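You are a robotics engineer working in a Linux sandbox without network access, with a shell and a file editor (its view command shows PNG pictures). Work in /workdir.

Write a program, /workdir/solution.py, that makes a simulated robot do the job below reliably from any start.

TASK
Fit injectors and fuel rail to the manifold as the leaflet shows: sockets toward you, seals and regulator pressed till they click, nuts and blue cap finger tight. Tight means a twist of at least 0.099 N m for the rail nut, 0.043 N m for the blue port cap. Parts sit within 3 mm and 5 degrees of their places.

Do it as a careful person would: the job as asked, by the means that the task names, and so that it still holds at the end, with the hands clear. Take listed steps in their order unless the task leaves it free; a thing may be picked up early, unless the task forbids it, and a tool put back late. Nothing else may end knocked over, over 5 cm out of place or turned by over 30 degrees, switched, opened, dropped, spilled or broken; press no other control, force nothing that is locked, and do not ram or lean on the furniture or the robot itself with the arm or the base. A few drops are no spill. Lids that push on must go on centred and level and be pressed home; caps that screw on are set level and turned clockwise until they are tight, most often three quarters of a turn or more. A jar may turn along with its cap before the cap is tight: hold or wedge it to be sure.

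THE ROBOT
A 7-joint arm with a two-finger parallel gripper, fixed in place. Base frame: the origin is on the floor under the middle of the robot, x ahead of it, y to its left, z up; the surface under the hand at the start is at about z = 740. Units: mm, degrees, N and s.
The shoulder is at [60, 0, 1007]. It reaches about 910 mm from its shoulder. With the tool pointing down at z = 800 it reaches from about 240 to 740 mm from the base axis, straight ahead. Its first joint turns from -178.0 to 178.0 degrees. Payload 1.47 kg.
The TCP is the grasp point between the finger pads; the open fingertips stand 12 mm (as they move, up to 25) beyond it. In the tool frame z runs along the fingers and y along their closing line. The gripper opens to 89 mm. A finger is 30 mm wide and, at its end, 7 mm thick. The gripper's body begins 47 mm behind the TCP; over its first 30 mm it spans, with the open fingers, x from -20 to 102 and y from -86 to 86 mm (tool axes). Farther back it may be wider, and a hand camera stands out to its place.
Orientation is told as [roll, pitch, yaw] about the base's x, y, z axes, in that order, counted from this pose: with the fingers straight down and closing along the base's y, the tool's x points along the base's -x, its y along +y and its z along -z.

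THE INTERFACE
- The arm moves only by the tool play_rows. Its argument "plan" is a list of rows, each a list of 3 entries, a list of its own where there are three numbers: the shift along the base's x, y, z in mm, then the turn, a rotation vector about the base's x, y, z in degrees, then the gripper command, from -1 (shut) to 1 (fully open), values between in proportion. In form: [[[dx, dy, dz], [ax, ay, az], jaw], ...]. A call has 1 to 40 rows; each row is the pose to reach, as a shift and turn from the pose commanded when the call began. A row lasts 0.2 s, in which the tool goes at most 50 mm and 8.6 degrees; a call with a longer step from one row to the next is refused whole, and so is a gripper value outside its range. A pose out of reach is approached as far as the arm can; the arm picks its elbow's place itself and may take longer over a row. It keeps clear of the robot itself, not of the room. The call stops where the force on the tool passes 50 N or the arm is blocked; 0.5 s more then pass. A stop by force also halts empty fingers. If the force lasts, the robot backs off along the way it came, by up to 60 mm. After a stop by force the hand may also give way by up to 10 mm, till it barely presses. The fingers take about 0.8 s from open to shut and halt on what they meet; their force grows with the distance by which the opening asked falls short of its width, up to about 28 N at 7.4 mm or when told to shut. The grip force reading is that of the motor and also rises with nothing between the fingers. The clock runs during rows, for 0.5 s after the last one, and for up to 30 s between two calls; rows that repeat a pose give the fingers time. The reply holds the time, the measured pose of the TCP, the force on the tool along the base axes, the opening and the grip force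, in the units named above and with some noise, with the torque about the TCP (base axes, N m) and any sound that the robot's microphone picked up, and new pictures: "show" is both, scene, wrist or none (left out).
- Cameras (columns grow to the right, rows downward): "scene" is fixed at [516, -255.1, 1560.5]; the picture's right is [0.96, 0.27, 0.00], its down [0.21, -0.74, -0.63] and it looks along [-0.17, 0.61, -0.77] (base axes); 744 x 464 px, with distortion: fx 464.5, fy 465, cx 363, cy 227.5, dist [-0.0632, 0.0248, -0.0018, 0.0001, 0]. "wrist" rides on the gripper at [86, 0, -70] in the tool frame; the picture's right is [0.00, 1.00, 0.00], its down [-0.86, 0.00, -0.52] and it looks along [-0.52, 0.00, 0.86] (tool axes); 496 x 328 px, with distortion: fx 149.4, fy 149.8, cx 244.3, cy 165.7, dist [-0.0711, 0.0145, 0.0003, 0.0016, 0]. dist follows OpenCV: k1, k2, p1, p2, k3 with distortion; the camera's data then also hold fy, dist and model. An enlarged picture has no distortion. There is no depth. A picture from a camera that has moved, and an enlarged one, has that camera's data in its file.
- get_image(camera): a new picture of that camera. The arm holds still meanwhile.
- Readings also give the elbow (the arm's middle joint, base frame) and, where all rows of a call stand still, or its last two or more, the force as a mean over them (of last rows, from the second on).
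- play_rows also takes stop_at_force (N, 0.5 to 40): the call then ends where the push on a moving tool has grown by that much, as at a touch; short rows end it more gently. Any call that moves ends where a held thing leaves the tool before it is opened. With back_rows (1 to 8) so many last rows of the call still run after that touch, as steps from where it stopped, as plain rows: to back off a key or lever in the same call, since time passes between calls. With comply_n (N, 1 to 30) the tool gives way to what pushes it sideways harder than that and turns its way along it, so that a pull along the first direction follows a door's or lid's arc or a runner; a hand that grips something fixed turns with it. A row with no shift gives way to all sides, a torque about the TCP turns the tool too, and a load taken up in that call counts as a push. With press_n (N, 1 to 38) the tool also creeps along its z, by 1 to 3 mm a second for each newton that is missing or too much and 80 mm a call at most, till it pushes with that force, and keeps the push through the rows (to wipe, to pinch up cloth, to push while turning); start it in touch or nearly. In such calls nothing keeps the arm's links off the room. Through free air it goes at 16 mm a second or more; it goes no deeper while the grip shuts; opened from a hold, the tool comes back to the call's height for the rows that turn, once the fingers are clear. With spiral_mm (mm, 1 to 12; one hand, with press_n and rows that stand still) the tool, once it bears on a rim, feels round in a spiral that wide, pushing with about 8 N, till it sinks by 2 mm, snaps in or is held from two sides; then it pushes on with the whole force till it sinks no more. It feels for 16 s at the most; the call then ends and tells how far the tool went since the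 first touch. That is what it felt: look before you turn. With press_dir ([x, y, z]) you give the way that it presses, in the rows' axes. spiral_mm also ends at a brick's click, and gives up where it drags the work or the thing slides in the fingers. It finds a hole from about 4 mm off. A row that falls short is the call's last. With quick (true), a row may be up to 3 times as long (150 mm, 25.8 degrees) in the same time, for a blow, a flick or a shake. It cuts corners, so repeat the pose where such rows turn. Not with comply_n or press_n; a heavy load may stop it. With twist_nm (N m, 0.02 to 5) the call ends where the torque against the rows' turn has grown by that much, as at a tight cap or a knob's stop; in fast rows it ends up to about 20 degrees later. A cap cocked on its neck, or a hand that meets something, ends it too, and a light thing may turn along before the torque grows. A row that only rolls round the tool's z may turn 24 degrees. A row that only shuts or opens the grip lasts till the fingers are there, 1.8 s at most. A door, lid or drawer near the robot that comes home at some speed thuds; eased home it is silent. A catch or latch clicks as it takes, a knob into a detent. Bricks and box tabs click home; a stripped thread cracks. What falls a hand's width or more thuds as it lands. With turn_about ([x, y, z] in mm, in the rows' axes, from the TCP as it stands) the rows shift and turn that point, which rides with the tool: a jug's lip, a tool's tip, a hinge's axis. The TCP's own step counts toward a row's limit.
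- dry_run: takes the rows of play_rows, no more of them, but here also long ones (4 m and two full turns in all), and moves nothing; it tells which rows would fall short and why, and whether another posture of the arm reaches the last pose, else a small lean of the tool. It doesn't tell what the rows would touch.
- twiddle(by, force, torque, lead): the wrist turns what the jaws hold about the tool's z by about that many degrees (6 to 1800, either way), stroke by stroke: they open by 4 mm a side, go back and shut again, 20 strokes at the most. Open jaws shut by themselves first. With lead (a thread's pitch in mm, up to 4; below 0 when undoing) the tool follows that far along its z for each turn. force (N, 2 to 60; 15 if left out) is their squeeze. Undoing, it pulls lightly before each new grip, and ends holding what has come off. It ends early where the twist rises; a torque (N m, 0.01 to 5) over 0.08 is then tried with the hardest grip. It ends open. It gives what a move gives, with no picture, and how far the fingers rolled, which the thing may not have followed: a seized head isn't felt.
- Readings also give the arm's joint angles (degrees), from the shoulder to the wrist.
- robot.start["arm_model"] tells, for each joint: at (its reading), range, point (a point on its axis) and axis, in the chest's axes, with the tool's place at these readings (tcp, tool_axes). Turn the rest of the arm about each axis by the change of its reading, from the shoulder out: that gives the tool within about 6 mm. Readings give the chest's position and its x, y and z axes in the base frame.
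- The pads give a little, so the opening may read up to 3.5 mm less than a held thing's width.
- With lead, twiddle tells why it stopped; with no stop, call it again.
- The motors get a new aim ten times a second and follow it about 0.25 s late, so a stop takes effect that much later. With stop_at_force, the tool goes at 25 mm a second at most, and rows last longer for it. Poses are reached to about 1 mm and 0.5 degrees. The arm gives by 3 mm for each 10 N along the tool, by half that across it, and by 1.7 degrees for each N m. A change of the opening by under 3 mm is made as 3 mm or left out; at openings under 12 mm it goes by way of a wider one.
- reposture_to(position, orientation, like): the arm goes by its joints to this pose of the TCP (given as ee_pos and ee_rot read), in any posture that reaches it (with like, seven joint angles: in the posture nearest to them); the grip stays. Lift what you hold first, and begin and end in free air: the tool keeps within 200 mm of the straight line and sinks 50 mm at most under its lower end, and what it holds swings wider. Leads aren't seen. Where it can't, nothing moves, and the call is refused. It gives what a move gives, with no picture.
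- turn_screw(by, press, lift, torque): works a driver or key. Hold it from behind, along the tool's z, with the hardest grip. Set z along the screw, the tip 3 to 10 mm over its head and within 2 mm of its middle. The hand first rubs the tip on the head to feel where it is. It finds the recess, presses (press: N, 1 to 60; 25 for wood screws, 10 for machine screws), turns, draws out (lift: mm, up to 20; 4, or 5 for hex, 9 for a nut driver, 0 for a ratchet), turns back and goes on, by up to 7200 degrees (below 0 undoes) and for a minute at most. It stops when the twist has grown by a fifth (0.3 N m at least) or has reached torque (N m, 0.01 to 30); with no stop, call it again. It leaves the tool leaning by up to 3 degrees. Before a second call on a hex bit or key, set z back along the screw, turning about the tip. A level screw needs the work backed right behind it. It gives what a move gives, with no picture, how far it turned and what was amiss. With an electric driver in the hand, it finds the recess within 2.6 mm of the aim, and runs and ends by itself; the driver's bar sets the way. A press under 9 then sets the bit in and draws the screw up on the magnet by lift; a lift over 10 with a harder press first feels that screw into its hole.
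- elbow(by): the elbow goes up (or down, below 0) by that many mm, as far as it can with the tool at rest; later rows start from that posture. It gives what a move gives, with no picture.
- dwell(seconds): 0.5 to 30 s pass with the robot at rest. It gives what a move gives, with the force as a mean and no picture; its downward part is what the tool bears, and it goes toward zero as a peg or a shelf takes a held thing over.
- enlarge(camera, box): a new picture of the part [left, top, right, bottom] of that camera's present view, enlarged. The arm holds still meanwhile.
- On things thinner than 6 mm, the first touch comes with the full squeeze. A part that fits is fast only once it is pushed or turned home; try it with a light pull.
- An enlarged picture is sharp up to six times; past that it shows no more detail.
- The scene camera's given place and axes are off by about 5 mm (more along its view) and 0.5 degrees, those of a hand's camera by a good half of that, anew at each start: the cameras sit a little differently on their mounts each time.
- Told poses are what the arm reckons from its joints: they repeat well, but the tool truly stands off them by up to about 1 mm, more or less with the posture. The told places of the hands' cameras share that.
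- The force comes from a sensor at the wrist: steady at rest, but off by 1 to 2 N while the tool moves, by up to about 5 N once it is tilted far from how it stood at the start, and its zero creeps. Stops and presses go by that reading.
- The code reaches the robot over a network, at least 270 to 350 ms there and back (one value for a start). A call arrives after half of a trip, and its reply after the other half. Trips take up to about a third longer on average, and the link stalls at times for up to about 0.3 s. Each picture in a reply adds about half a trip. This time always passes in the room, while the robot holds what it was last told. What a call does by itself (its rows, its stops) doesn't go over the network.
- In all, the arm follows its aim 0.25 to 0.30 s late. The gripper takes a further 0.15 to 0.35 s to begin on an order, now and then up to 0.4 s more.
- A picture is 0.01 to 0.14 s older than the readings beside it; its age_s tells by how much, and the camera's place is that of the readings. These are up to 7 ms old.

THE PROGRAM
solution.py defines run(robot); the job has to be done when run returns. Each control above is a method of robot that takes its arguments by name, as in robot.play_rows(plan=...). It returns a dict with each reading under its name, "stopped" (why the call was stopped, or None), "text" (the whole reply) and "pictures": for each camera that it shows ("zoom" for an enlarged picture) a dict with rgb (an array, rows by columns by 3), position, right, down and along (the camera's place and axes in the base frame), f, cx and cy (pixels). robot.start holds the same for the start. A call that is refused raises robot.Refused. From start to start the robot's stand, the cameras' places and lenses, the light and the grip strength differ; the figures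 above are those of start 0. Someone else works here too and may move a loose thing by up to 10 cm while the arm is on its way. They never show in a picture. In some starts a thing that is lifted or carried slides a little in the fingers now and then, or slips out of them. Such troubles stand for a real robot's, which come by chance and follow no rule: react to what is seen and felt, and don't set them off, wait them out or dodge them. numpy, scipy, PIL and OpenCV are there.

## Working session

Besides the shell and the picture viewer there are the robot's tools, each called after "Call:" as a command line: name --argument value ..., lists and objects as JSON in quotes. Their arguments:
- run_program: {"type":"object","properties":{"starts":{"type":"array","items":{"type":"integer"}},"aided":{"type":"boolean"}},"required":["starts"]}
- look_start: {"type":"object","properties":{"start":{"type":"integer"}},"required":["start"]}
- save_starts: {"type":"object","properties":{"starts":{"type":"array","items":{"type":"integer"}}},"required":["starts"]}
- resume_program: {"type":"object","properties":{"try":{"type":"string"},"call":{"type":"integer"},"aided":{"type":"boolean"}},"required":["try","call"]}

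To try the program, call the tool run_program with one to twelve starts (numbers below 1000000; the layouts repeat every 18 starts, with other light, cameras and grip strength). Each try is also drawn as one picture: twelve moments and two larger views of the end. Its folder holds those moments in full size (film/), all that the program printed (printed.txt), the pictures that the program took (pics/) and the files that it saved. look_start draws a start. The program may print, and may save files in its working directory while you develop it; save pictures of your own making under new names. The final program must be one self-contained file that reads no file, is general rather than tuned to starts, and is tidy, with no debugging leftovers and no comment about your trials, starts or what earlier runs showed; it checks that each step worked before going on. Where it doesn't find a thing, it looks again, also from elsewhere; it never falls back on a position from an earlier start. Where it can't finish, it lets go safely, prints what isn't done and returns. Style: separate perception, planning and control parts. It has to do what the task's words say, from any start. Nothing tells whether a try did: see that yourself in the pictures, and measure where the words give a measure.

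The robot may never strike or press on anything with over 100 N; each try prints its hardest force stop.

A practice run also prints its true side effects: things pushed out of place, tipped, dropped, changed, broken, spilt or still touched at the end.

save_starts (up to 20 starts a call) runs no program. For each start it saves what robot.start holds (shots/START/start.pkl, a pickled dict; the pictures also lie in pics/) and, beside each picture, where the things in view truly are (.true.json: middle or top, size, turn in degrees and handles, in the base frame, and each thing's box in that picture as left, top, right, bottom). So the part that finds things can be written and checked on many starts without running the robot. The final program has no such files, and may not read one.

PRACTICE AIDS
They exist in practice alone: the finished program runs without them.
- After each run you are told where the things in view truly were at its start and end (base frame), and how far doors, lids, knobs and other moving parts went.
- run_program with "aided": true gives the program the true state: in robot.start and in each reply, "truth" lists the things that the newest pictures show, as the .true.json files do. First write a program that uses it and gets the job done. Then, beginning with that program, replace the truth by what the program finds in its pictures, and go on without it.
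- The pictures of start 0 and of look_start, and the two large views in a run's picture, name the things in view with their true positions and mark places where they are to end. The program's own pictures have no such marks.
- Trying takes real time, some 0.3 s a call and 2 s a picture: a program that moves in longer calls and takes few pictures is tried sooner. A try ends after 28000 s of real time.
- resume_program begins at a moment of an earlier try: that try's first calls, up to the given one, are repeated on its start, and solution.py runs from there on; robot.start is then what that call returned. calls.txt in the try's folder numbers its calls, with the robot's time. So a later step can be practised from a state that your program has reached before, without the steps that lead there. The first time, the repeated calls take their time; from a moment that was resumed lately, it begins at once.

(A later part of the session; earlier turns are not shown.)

```bash
cd /workdir && ls -la . src dev && wc -l src/*.py
```

```text
.:
total 132
drwxr-xr-x 10 agent agent  4096 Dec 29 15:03 .
drwxr-xr-x 22 root  root   4096 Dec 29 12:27 ..
drwxr-xr-x  2 agent agent  4096 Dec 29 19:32 __pycache__
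-rw-r--r--  1 agent agent  2452 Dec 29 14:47 an.py
drwxr-xr-x  4 agent agent  4096 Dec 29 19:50 dev
drwxr-xr-x  2 agent agent  4096 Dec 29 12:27 pics
drwxr-xr-x 69 agent agent  4096 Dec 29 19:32 runs
drwxr-xr-x 20 agent agent  4096 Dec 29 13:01 shots
-rw-r--r--  1 agent agent 80514 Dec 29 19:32 solution.py
drwxr-xr-x  2 agent agent  4096 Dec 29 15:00 src
drwxr-xr-x  3 agent agent  4096 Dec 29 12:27 start0
drwxr-xr-x  2 agent agent  4096 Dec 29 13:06 v

dev:
total 220
drwxr-xr-x  4 agent agent 4096 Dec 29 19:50 .
drwxr-xr-x 10 agent agent 4096 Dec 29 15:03 ..
-rw-r--r--  1 agent agent  982 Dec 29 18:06 L.py
-rwxr-xr-x  1 agent agent  166 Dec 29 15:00 build.sh
-rw-r--r--  1 agent agent  682 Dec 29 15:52 calls.py
-rw-r--r--  1 agent agent 1420 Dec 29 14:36 dims.py
-rw-r--r--  1 agent agent 1439 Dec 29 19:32 drop.py
-rw-r--r--  1 agent agent  523 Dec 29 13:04 e1.py
-rw-r--r--  1 agent agent 2137 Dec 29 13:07 e2.py
-rw-r--r--  1 agent agent 1513 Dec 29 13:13 e3.py
-rw-r--r--  1 agent agent 1557 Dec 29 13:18 e4.py
-rw-r--r--  1 agent agent 1068 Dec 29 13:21 e5.py
-rw-r--r--  1 agent agent 1757 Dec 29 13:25 e6.py
-rw-r--r--  1 agent agent 1288 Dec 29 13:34 e7.py
-rw-r--r--  1 agent agent  911 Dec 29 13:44 e8.py
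-rw-r--r--  1 agent agent 1416 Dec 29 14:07 e9.py
-rw-r--r--  1 agent agent  352 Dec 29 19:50 ed.py
-rw-r--r--  1 agent agent 2635 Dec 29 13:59 fitdev.py
-rw-r--r--  1 agent agent 4214 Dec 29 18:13 hook.py
-rw-r--r--  1 agent agent  655 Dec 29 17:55 inhand.py
-rw-r--r--  1 agent agent 4505 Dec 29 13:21 lib0.py
-rw-r--r--  1 agent agent  176 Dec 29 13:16 m0.npy
-rw-r--r--  1 agent agent  176 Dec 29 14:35 m1.npy
-rw-r--r--  1 agent agent  200 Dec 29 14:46 m_10.npy
-rw-r--r--  1 agent agent  200 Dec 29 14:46 m_2.npy
-rw-r--r--  1 agent agent  200 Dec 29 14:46 m_5.npy
-rw-r--r--  1 agent agent  200 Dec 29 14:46 m_7.npy
-rw-r--r--  1 agent agent  735 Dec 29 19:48 man.py
-rw-r--r--  1 agent agent  980 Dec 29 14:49 mont.py
-rw-r--r--  1 agent agent 1393 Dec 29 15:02 plan_test.py
-rw-r--r--  1 agent agent   93 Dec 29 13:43 pr.sh
-rw-r--r--  1 agent agent  392 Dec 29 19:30 rest.py
-rw-r--r--  1 agent agent  551 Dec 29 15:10 show.py
-rw-r--r--  1 agent agent  530 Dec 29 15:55 snaps.py
drwxr-xr-x  2 agent agent 4096 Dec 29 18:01 src_v1
drwxr-xr-x  2 agent agent 4096 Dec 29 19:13 src_v2
-rw-r--r--  1 agent agent 1000 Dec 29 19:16 stats.py
-rw-r--r--  1 agent agent  610 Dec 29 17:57 t1.py
-rw-r--r--  1 agent agent 1602 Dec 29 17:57 t2.py
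-rw-r--r--  1 agent agent 1895 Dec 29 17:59 t3.py
-rw-r--r--  1 agent agent 1185 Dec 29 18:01 t4.py
-rw-r--r--  1 agent agent 1650 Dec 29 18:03 t5.py
-rw-r--r--  1 agent agent 1307 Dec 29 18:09 t6.py
-rw-r--r--  1 agent agent  746 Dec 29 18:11 t7.py
-rw-r--r--  1 agent agent 1610 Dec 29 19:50 t8.py
-rw-r--r--  1 agent agent 5095 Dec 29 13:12 tools.py
-rw-r--r--  1 agent agent 2502 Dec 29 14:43 x1.py
-rw-r--r--  1 agent agent  739 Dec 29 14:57 x2.py
-rw-r--r--  1 agent agent  682 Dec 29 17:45 x3.py
-rw-r--r--  1 agent agent  303 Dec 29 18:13 x4.py
-rw-r--r--  1 agent agent 1169 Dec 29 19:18 x5.py
-rw-r--r--  1 agent agent 3367 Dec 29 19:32 x6.py

src:
total 92
drwxr-xr-x  2 agent agent  4096 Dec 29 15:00 .
drwxr-xr-x 10 agent agent  4096 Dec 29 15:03 ..
-rw-r--r--  1 agent agent 11336 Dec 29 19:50 10_geometry.py
-rw-r--r--  1 agent agent 11372 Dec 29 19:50 20_kit.py
-rw-r--r--  1 agent agent  9441 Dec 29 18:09 30_view.py
-rw-r--r--  1 agent agent 10256 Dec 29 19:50 35_find.py
-rw-r--r--  1 agent agent 10412 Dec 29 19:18 40_plan.py
-rw-r--r--  1 agent agent  7841 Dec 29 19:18 50_arm.py
-rw-r--r--  1 agent agent 14059 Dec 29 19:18 60_fitter.py
  269 src/10_geometry.py
  228 src/20_kit.py
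  188 src/30_view.py
  198 src/35_find.py
  231 src/40_plan.py
  166 src/50_arm.py
  296 src/60_fitter.py
 1576 total
```

```bash
cd /workdir && cat src/00*.py src/10*.py src/20*.py
```

```text
"""Fits seals, injectors, spacers, fuel rail, nuts, regulator and port cap to the manifold.

The file has five parts: geometry, the kit's drawings, perception, planning and control.
Lengths are in mm, angles in degrees, forces in N and torques in N m.
"""
import itertools
import re
from collections import Counter
from dataclasses import dataclass, field, replace
from functools import cached_property

import cv2
import numpy as np
from scipy.optimize import least_squares
from scipy.spatial.transform import Rotation


# ======================================================================================
# Geometry
# ======================================================================================

UP = np.array([0.0, 0.0, 1.0])


def turn(rotation_vector):
    return Rotation.from_rotvec(np.asarray(rotation_vector, float), degrees=True).as_matrix()


def turn_between(start, end):
    """The rotation vector that takes one orientation to another."""
    return Rotation.from_matrix(end @ start.T).as_rotvec(degrees=True)


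def wrapped(angle, period=360.0):
    return (angle + period / 2) % period - period / 2


def unit(vectors):
    return vectors / (np.linalg.norm(vectors, axis=-1, keepdims=True) + 1e-12)


class Pose:
    """A place and an orientation. `a @ b` chains poses, `a @ points` carries points along."""

    def __init__(self, place=(0, 0, 0), axes=None):
        self.place = np.array(place, float)
        self.axes = np.eye(3) if axes is None else np.array(axes, float)

    @staticmethod
    def of(x=0.0, y=0.0, z=0.0, rx=0.0, ry=0.0, rz=0.0):
        return Pose((x, y, z), turn((rx, ry, rz)))

    def __matmul__(self, other):
        if isinstance(other, Pose):
            return Pose(self @ other.place, self.axes @ other.axes)
        return np.asarray(other, float) @ self.axes.T + self.place

    def inverse(self):
        return Pose(-self.place @ self.axes, self.axes.T)

    def shifted(self, shift):
        return Pose(self.place + shift, self.axes)

    def raised(self, height):
        return self.shifted(height * UP)

    def at_height(self, height):
        return self.raised(height - self.place[2])

    @property
    def heading(self):
        return float(np.degrees(np.arctan2(self.axes[1, 0], self.axes[0, 0])))

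    @property
    def lean(self):
        return float(np.degrees(np.arccos(np.clip(self.axes[2, 2], -1, 1))))


def circle(radius, height, count=48, centre=(0.0, 0.0)):
    """Points on a level circle, and the tangents there."""
    angles = np.arange(count) * 2 * np.pi / count
    cos, sin = np.cos(angles), np.sin(angles)
    points = np.stack([centre[0] + radius * cos, centre[1] + radius * sin, np.full(count, height)], 1)
    return points, np.stack([-sin, cos, np.zeros(count)], 1)


def line(start, end, spacing=1.0):
    """Points on a straight line, and the tangents there."""
    start, end = np.array(start, float), np.array(end, float)
    count = max(1, int(round(np.linalg.norm(end - start) / spacing)))
    points = start + np.outer((np.arange(count) + 0.5) / count, end - start)
    return points, np.tile(unit(end - start), (count, 1))


def joined(curves):
    points, tangents = zip(*curves)
    return np.concatenate(points), np.concatenate(tangents)


class Lathe:
    """A solid of revolution about z, given by the (radius, height) corners of its section."""

    CELL = 0.1

    def __init__(self, *section, centre=(0.0, 0.0), plain=()):
        """`plain` lists the heights of corners that show as no edge."""
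        self.section = np.array(section, float)
        self.centre = np.array([*centre, 0.0])
        self.plain = plain
        self.radius = self.section[:, 0].max()
        self.foot, self.top = self.section[:, 1].min(), self.section[:, 1].max()
        cells = np.round((self.section - [0, self.foot]) / self.CELL).astype(np.int32) + [0, 1]
        filled = np.zeros((cells[:, 1].max() + 2, cells[:, 0].max() + 2), np.uint8)
        cv2.fillPoly(filled, [cells], 1)
        self.filled = cv2.erode(filled, np.ones((3, 3), np.uint8)).astype(bool)

    def contains(self, points):
        points = points - self.centre
        column = np.round(np.hypot(points[..., 0], points[..., 1]) / self.CELL).astype(int)
        row = np.round((points[..., 2] - self.foot) / self.CELL).astype(int) + 1
        rows, columns = self.filled.shape
        return self.filled[np.clip(row, 0, rows - 1), np.minimum(column, columns - 1)]

    def curves(self, eye):
        """The corners' circles and the flanks' outlines as they appear from `eye`."""
        eye = eye - self.centre
        curves = [circle(r, z, int(np.clip(6 * r, 24, 64)), self.centre)
                  for r, z in self.section if r > 0 and z not in self.plain]
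        distance, bearing = np.hypot(eye[0], eye[1]), np.arctan2(eye[1], eye[0])
        for (r0, z0), (r1, z1) in zip(self.section, self.section[1:]):
            if z1 - z0 < 1.5 or r0 == 0:
                continue
            reach = r0 - (r1 - r0) / (z1 - z0) * (z0 - eye[2])
            if abs(reach) < 0.95 * distance:
                for angle in bearing + np.array([-1, 1]) * np.arccos(reach / distance):
                    out = np.array([np.cos(angle), np.sin(angle), 0.0])
                    curves.append(line(self.centre + r0 * out + z0 * UP, self.centre + r1 * out + z1 * UP))
        return curves


class Prism:
    """A convex polygon drawn out along z; `pose` sets it in its part."""

    def __init__(self, corners, foot, top, pose=None):
        self.corners, self.foot, self.top = np.array(corners, float), foot, top
        self.pose = pose or Pose()
        sides = unit(np.roll(self.corners, -1, 0) - self.corners)
        self.normals = np.stack([sides[:, 1], -sides[:, 0]], 1)
        self.offsets = (self.normals * self.corners).sum(1)

    @staticmethod
    def box(x, y, z, pose=None):
        return Prism([(x[0], y[0]), (x[1], y[0]), (x[1], y[1]), (x[0], y[1])], *z, pose)

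    @staticmethod
    def hexagon(across_flats, foot, top, pose=None):
        angles = np.radians(30 + 60 * np.arange(6))
        return Prism(np.stack([np.cos(angles), np.sin(angles)], 1) * across_flats / np.sqrt(3), foot, top, pose)

    def contains(self, points):
        points = self.pose.inverse() @ points
        inside = (points[..., :2] @ self.normals.T < self.offsets - 0.1).all(-1)
        return inside & (points[..., 2] > self.foot + 0.1) & (points[..., 2] < self.top - 0.1)

    def rim(self, height):
        return [line((*a, height), (*b, height)) for a, b in zip(self.corners, np.roll(self.corners, -1, 0))]

    def curves(self, eye):
        curves = self.rim(self.foot) + self.rim(self.top) + [line((*a, self.foot), (*a, self.top)) for a in self.corners]
        return [(self.pose @ points, tangents @ self.pose.axes.T) for points, tangents in curves]


class Shape:
    """A part's solids with further edges on them; `screens` hide edges and show none of their own."""

    SIGHT_STEPS = np.concatenate([np.arange(0.4, 6, 0.4), np.arange(6, 70, 1.5)])

    def __init__(self, *solids, edges=(), screens=()):
        self.solids, self.edges, self.screens = list(solids), list(edges), list(screens)

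    def outline(self, eye, blocked=None):
        """The edge points that can be seen from `eye`, and the tangents there."""
        points, tangents = joined(self.edges + [c for solid in self.solids for c in solid.curves(eye)])
        sight = points[:, None] + self.SIGHT_STEPS[:, None] * unit(eye - points)[:, None]
        hidden = np.zeros(len(points), bool) if blocked is None else blocked(sight).any(1)
        for solid in self.solids + self.screens:
            hidden |= solid.contains(sight).any(1)
        return points[~hidden], tangents[~hidden]


class Posed:
    """A shape set at a pose in another frame, and squeezed along that frame's y to a share of its width."""

    def __init__(self, shape, pose, share=1.0):
        self.shape, self.pose, self.scale = shape, pose, np.array([1.0, share, 1.0])

    def outline(self, eye, blocked=None):
        hides = None if blocked is None else lambda sight: blocked(self.pose @ sight * self.scale)
        points, tangents = self.shape.outline(self.pose.inverse() @ (eye / self.scale), hides)
        return self.pose @ points * self.scale, tangents @ self.pose.axes.T * self.scale


@dataclass
class Block:
    """A box that something takes up. With a radius it is grown sideways, so that a point becomes a post."""
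    x: tuple
    y: tuple
    z: tuple
    radius: float = 0.0
    pose: Pose = field(default_factory=Pose)

    @staticmethod
    def post(radius, foot, top, x=0.0, y=0.0):
        return Block((x, x), (y, y), (foot, top), radius)

    @staticmethod
    def pipe(radius, start, end):
        """A post that lies level."""
        x, y, _ = np.subtract(end, start)
        pose = Pose.of(*start, rz=np.degrees(np.arctan2(y, x))) @ Pose.of(ry=90)
        return Block.post(radius, 0, np.hypot(x, y)).carried(pose)

    @cached_property
    def heights(self):
        """How low and how high it reaches."""
        spans, slopes = np.array([self.x, self.y, self.z], float), self.pose.axes[2]
        half = np.abs(slopes) @ np.ptp(spans, axis=1) / 2 + self.radius * np.hypot(*slopes[:2])
        return (self.pose @ spans.mean(1))[2] + np.array([-half, half])

    def carried(self, pose):
        return replace(self, pose=pose @ self.pose)

    def distance(self, points):
        """How far the points are outside the block; below zero for those inside."""
        def combined(a, b):
            return np.hypot(np.maximum(a, 0), np.maximum(b, 0)) + np.minimum(np.maximum(a, b), 0)

        spans = np.array([self.x, self.y, self.z], float)
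        beyond = np.abs(self.pose.inverse() @ points - spans.mean(1)) - np.ptp(spans, axis=1) / 2
        return combined(combined(beyond[..., 0], beyond[..., 1]) - self.radius, beyond[..., 2])

    def covers(self, points, margin=0.0):
        """Which of the points lie straight over or under the block."""
        levels = np.linspace(*self.heights, 3 if self.pose.lean < 5 else 7)[1:-1]
        return np.any([self.distance(points * (1, 1, 0) + level * UP) < margin for level in levels], axis=0)

    def skin(self, spacing=6.0):
        """Points all over the block's surface."""
        core = np.array([self.x, self.y, self.z], float)
        spans = core + np.outer([1, 1, 0], [-self.radius, self.radius])
        steps = [np.linspace(low, high, int(np.ceil((high - low) / spacing)) + 1) for low, high in spans]
        points = np.stack(np.meshgrid(*steps), -1).reshape(-1, 3)
        points = points[(points[..., None] == spans).any((1, 2))]
        inner = np.clip(points, *core.T)
        reach = np.minimum(np.linalg.norm(points - inner, axis=1, keepdims=True), self.radius)
        return self.pose @ (inner + reach * unit(points - inner))


def screen_of(blocks, margin=0.0):
    """A function that tells which points lie deeper than the margin in one of the blocks."""
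    def blocked(points):
        middle = points.reshape(-1, 3).mean(0)
        reach = np.linalg.norm(points - middle, axis=-1).max()
        inside = np.zeros(points.shape[:-1], bool)
        for block in blocks:
            if block.distance(middle) < reach:
                inside |= block.distance(points) < -margin
        return inside
    return blocked


# ======================================================================================
# Drawings of the kit and the hand
#
# The manifold's frame has its origin on the board, under the middle of the row of seats,
# with x along that row and y away from the robot. A part's origin is the middle of its foot.
# ======================================================================================

TABLE_HEIGHT = 740.0
BOARD_THICKNESS = 14.0
SEAT_XS, SEAT_TOP = (-126, -42, 42, 126), 61.6
STUD_XS, STUD_Y, STUD_TOP = (-84, 84), 26.0, 153.0
PORT_X, SOCKET_X, RAIL_HOME = -136.0, 136.0, 109.0

BOARD = Block((-290, 290), (-118, 127), (-BOARD_THICKNESS, 0))
TABLE = Block((-900, 900), (-900, 900), (-200, -BOARD_THICKNESS))
FOOTPRINT = Block((-150, 150), (-32, 98), (0, SEAT_TOP))
PLENUM_Y, PLENUM_TOP = 64, 68
MANIFOLD = [
    Block((-150, 150), (-36, -27), (0, 52)),
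    Block.pipe(33, (-150, PLENUM_Y, 35), (150, PLENUM_Y, 35)), Block.pipe(25, (-158, PLENUM_Y, 35), (160, PLENUM_Y, 35)),
    *[Block.pipe(19, (x, -27, 28), (x, 45, 28)) for x in SEAT_XS], *[Block.post(14.7, 30, SEAT_TOP, x) for x in SEAT_XS],
]
STUD_POSTS = [Block.post(radius, 0, top, x, STUD_Y) for x in STUD_XS for radius, top in ((11, 106), (4, STUD_TOP))]
HOLDERS = [
    Block((-278, -250), (-64, 116), (0, 18)), Block((240, 284), (53, 97), (0, 13)),
    *[Block.post(6.5, 0, 10, x, -90) for x in (-126, 126)], *[Block.post(3.5, 0, 10, 205, y) for y in (50, 100)],
    *[Block(x, y, (0, 8)) for x in ((-167, -156), (156, 167)) for y in ((-29, -6), (63, 87))],
    *[Block(x, y, (0, 8)) for x in ((-150, -126), (126, 150)) for y in ((-47, -37), (98, 106))],
]
LEAFLET = [Block((-120, 430), (0.45 * top - 25, 250), (0, top), pose=Pose.of(-260, 170, -14, rz=15.7))
           for top in range(40, 321, 40)]
GROUND = [TABLE, BOARD]
OBSTACLES = [*MANIFOLD, *STUD_POSTS, *HOLDERS, *LEAFLET]


def threaded_pin(length, top=0.0, centre=(0.0, 0.0)):
    section = (0, -length), (4, -length), (4, -2.6), (2.6, 0), (0, 0)
    return Lathe(*np.add(section, (0, top)), centre=centre, plain=(top - length,))


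def port_solids(top=0.0, x=0.0):
    return [threaded_pin(10, top, (x, 0)), Prism.hexagon(12.3, top - 14, top - 10, Pose((x, 0, 0)))]


def socket_solid(top=0.0, x=0.0):
    section = (0, -10), (12.75, -10), (12.75, -0.5), (12.3, 0), (7.5, 0), (6.1, -1.3), (6.1, -8), (0, -8)
    return Lathe(*np.add(section, (0, top)), centre=(x, 0), plain=(top - 8,))


def ear_solid(x):
    arc = circle(11, 0, 10, (0, STUD_Y))[0][:6, :2]
    return Prism(np.array([(-13.2, 9), (13.2, 9), *arc]) + (x, 0), 27, 32)


def rail_shape():
    lengthwise = Pose(axes=[[0, 0, 1], [1, 0, 0], [0, 1, 0]])
    section = [(-10, 14), (10, 14), (10, 29.7), (8.2, 31.5), (-8.2, 31.5), (-10, 29.7)]
    return Shape(Prism(section, -154, 154, lengthwise), *map(ear_solid, STUD_XS), *port_solids(46, PORT_X),
                 socket_solid(41.3, SOCKET_X), edges=EAR_HOLES)


EAR_HOLES = [circle(4.5, 32, 32, (x, STUD_Y)) for x in STUD_XS]
RAIL_EARS = Shape(edges=EAR_HOLES + [edge for x in STUD_XS for edge in ear_solid(x).rim(32)[1:]])

# Landmarks that show where parts go; the origin of each is the middle of its top.
SEAT = Shape(edges=[circle(radius, 0, 64) for radius in (14.65, 12.15)])
STUD = Shape(threaded_pin(11))
PORT = Shape(*port_solids())
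SOCKET = Shape(socket_solid())
SEAT_ROW = Shape(edges=[circle(radius, SEAT_TOP, 32, (x, 0)) for x in SEAT_XS for radius in (14.65, 12.15)])


@dataclass
class Repose:
    """A way for a part to rest on a level surface."""
    pose: Pose                  # of the part, from the point on the surface under the middle of its face
    height: float               # of its face
    turns: range                # the headings at which it looks different


@dataclass(eq=False)
class Part:
    name: str
    shape: Shape
    bulk: list                  # blocks that it takes up
    tint: str                   # the colour of its face
    face: Block                 # what it shows from above, at the block's top
    width: float                # between the fingers
    grip_height: float          # of the fingertips above its foot
    waist: tuple                # the height and the width at which it can be gripped from the side
    sway: float                 # how far it may lean and still fall back on its foot
    tumbles: list               # the leans, and rolls about its axis, at which it rests other than upright
    hole: float = 0.0           # the radius of the hole in its face
    grip_turns: tuple = ()      # the tool's headings against its own at which it can be gripped; any, if none
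    keyed: bool = False         # whether it has to face one way in its place
    flips: bool = False         # whether it is the same either way up
    soft: bool = False
    grain: float = 1.0          # how finely to look for its face

    @property
    def top(self):
        return max(block.z[1] for block in self.bulk)

    @property
    def face_height(self):
        return self.face.z[1]

    @cached_property
    def skin(self):
        return np.concatenate([block.skin() for block in self.bulk])

    @cached_property
    def reposes(self):
        reposes = [Repose(Pose(), self.face_height, range(0, 360 if self.keyed else 60 if self.grip_turns else 1, 10))]
        for lean, roll in self.tumbles:
            pose = Pose.of(ry=lean) @ Pose.of(z=-np.mean(self.face.z), rz=roll)
            pose = pose.raised(-min(block.carried(pose).heights[0] for block in self.bulk))
            turns = reposes[0].turns if lean == 180 else range(0, 180 if self.flips else 360, 10)
            reposes.append(Repose(pose, (pose @ (np.mean(self.face.z) * UP))[2] + self.width / 4, turns))
        return reposes


SEAL = Part(
    "seal", Shape(Lathe((7.1, 0), (10, 0), (11, 1), (11, 11), (10.1, 12), (8.6, 12), (7.1, 10.5), plain=(0,))),
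    [Block.post(11, 0, 12)], "black", Block.post(11, 0, 12),
    width=22, grip_height=5.3, waist=(6, 22), sway=40, tumbles=[(90, 0)], hole=7, flips=True, soft=True)
INJECTOR = Part(
    "injector",
    Shape(Lathe((0, 0), (5, 0), (6.5, 2), (6.5, 15.999), (10, 16), (10, 29.5), (10.5, 29.501), (10.5, 46.8), (8, 50),
                (6, 50.001), (6, 60.5), (7.2, 61.5), (7.2, 63), (6, 64), (6, 68), (0, 68), plain=(2, 15.999)),
          Prism.box((-7.5, 7.5), (0, 22), (-4.1, 4.1), Pose.of(0, -21.2, 45.4, rx=-28))),
    [Block.post(6.5, 0, 68), Block.post(10.5, 16, 50),
     Block((-7.5, 7.5), (0, 22), (-4.1, 4.1), pose=Pose.of(0, -21.2, 45.4, rx=-28))],
    "yellow", Block.post(10.5, 33, 45), width=21, grip_height=35.5, waist=(62, 14), sway=0,
    tumbles=[(90, 8), (90, 172), (90, -90), (66, 90)], grip_turns=(90, -90), keyed=True)
SPACER = Part(
    "spacer", Shape(Lathe((4.4, 0), (9, 0), (9, 29.4), (8.5, 30), (5.6, 30), (4.4, 28.7))),
    [Block.post(9, 0, 30)], "cream", Block.post(9, 0, 30),
    width=18, grip_height=14, waist=(20, 18), sway=15, tumbles=[(90, 0)], hole=5, flips=True)
RAIL = Part(
    "rail", rail_shape(),
    [Block((-154, 154), (-10, 10), (14, 32)), Block((-180, -154), (-6, 6), (17, 29)),
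     Block.post(4, 32, 46, PORT_X), Block.post(13, 32, 41, SOCKET_X),
     *[Block.post(10, 0, 14, x) for x in SEAT_XS], *[Block((x - 12, x + 12), (10, 37), (27, 32)) for x in STUD_XS]],
    "red", Block((-154, 154), (-10, 10), (14, 31.5)),
    width=20, grip_height=11.3, waist=(23, 20), sway=0, tumbles=[], grip_turns=(0, 180), keyed=True, grain=2.5)
NUT_BODY = Prism.hexagon(12.95, 0.8, 10)
NUT = Part(
    "nut", Shape(Lathe((0, 0), (7.87, 0), (7.87, 0.8), (0, 0.8), plain=(0,)), screens=[NUT_BODY],
                 edges=[circle(4.1, 11, 40), circle(4.1, 0, 40), *Prism.hexagon(11.4, 10, 11).rim(11),
                        *NUT_BODY.rim(10), *NUT_BODY.rim(1.7)]),
    [Block.post(7.2, 0, 11)], "steel", Block.post(6.2, 0, 11), width=13, grip_height=3.5, waist=(5.5, 14), sway=30,
    tumbles=[(90, 0), (180, 0)], hole=4.2, grip_turns=(30, 90, 150, -30, -90, -150))
REGULATOR = Part(
    "regulator", Shape(Lathe((0, 0), (6, 0), (6, 9.999), (17, 10), (17, 19.5), (18.9, 20), (18.9, 22.1), (17, 22.7),
                             (17, 34), (13, 38), (2.5, 38.001), (2.5, 48), (0, 48))),
    [Block.post(6, 0, 10), Block.post(18, 10, 35), Block.post(13, 35, 38), Block.post(2.5, 38, 48)],
    "gold", Block.post(18, 14, 32),
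    width=35, grip_height=22, waist=(24, 35), sway=0, tumbles=[(38, 0), (90, 0), (137, 0)])
CAP = Part(
    "blue cap", Shape(Lathe((0, 9), (4, 9), (4, 0), (7.4, 0), (7.4, 15), (0, 15), plain=(9,))),
    [Block.post(8, 0, 15)], "blue", Block.post(8, 2, 13),
    width=16, grip_height=5.2, waist=(7.5, 16), sway=30, tumbles=[(90, 0), (180, 0)])


@dataclass
class Snap:
    """A push fit: the fingertips, this far open, press on the part at this height above its foot."""
    opening: float
    height: float


@dataclass
class Thread:
    pitch: float
    torque: float


@dataclass(eq=False)
class Slot:
    name: str
    part: Part
    home: tuple                 # where the part's foot ends, in the manifold's frame
    landmark: Shape
    marks: list                 # where the landmarks are, in the manifold's frame
    entry: float                # how far above home the foot is when the part starts to go on
    rest: float = 0.0           # how far above home it comes to rest before it is pressed or screwed
    fastening: Snap | Thread | None = None


# The leaflet's steps, in its order.
SLOTS = [
    *[Slot(f"seal {n}", SEAL, (x, 0, 58), SEAT, [(x, 0, SEAT_TOP)], 4, 1, Snap(0, 12))
      for n, x in enumerate(SEAT_XS, 1)],
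    *[Slot(f"injector {n}", INJECTOR, (x, 0, 54), SEAL.shape, [(x, 0, 58)], 16) for n, x in enumerate(SEAT_XS, 1)],
    *[Slot(f"spacer {n}", SPACER, (x, STUD_Y, 106), STUD, [(x, STUD_Y, STUD_TOP)], 47)
      for n, x in enumerate(STUD_XS, 1)],
    Slot("rail", RAIL, (0, 0, RAIL_HOME), STUD, [(x, STUD_Y, STUD_TOP) for x in STUD_XS], 17),
    *[Slot(f"nut {n}", NUT, (x, STUD_Y, 141), STUD, [(x, STUD_Y, STUD_TOP)], 12, 7.5, Thread(1.25, 0.15))
      for n, x in enumerate(STUD_XS, 1)],
    Slot("regulator", REGULATOR, (SOCKET_X, 0, 142), SOCKET, [(SOCKET_X, 0, RAIL_HOME + 41.3)], 9, 1, Snap(11, 38)),
    Slot("blue cap", CAP, (PORT_X, 0, 145.5), PORT, [(PORT_X, 0, RAIL_HOME + 46)], 10, 3, Thread(1.0, 0.065)),
]

# Where the hand camera is told to sit in the tool's frame, and the tool's axes when it points down.
CAMERA_PLACE = np.array([86.0, 0.0, -70.0])
TOOL_DOWN = np.diag([-1.0, 1.0, -1.0])
FULL_OPENING = 89.0
SHOULDER = np.array([60.0, 0.0, 1007.0])
WRIST_BEHIND, WRIST_ASIDE = 247.0, 76.0
HAND = [Block((-22, 22), (-58, 58), (-110, -47)), Block((22, 70), (-15, 15), (-100, -65)),
        Block((70, 102), (-15, 15), (-87, -53))]
WRIST = [Block.post(46, -200, -110), Block.post(115, -290, -200)]
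MOST_STRETCH, MOST_WRIST_ANGLE = 628.0, 150.0


def fingertip_reach(opening):
    """How far the fingertips stand beyond the TCP."""
    return float(np.interp(opening, [0, 13, 22, 35, 45, 60, 89], [24, 24.8, 25.2, 24.3, 23.2, 20.9, 11.7]))


def finger_blocks(opening):
    """What the fingers take up, in the tool's frame."""
    tip, half = fingertip_reach(opening), opening / 2
    finger = [((-11, 11), 8, (tip - 14, tip)), ((-13, 13), 14, (tip - 40, tip - 14)), ((-14, 14), 41, (-47, tip - 40))]
    return [Block(x, y, z) for x, thickness, z in finger for y in ((half, half + thickness), (-half - thickness, -half))]cat: 'src/00*.py': No such file or directory
```

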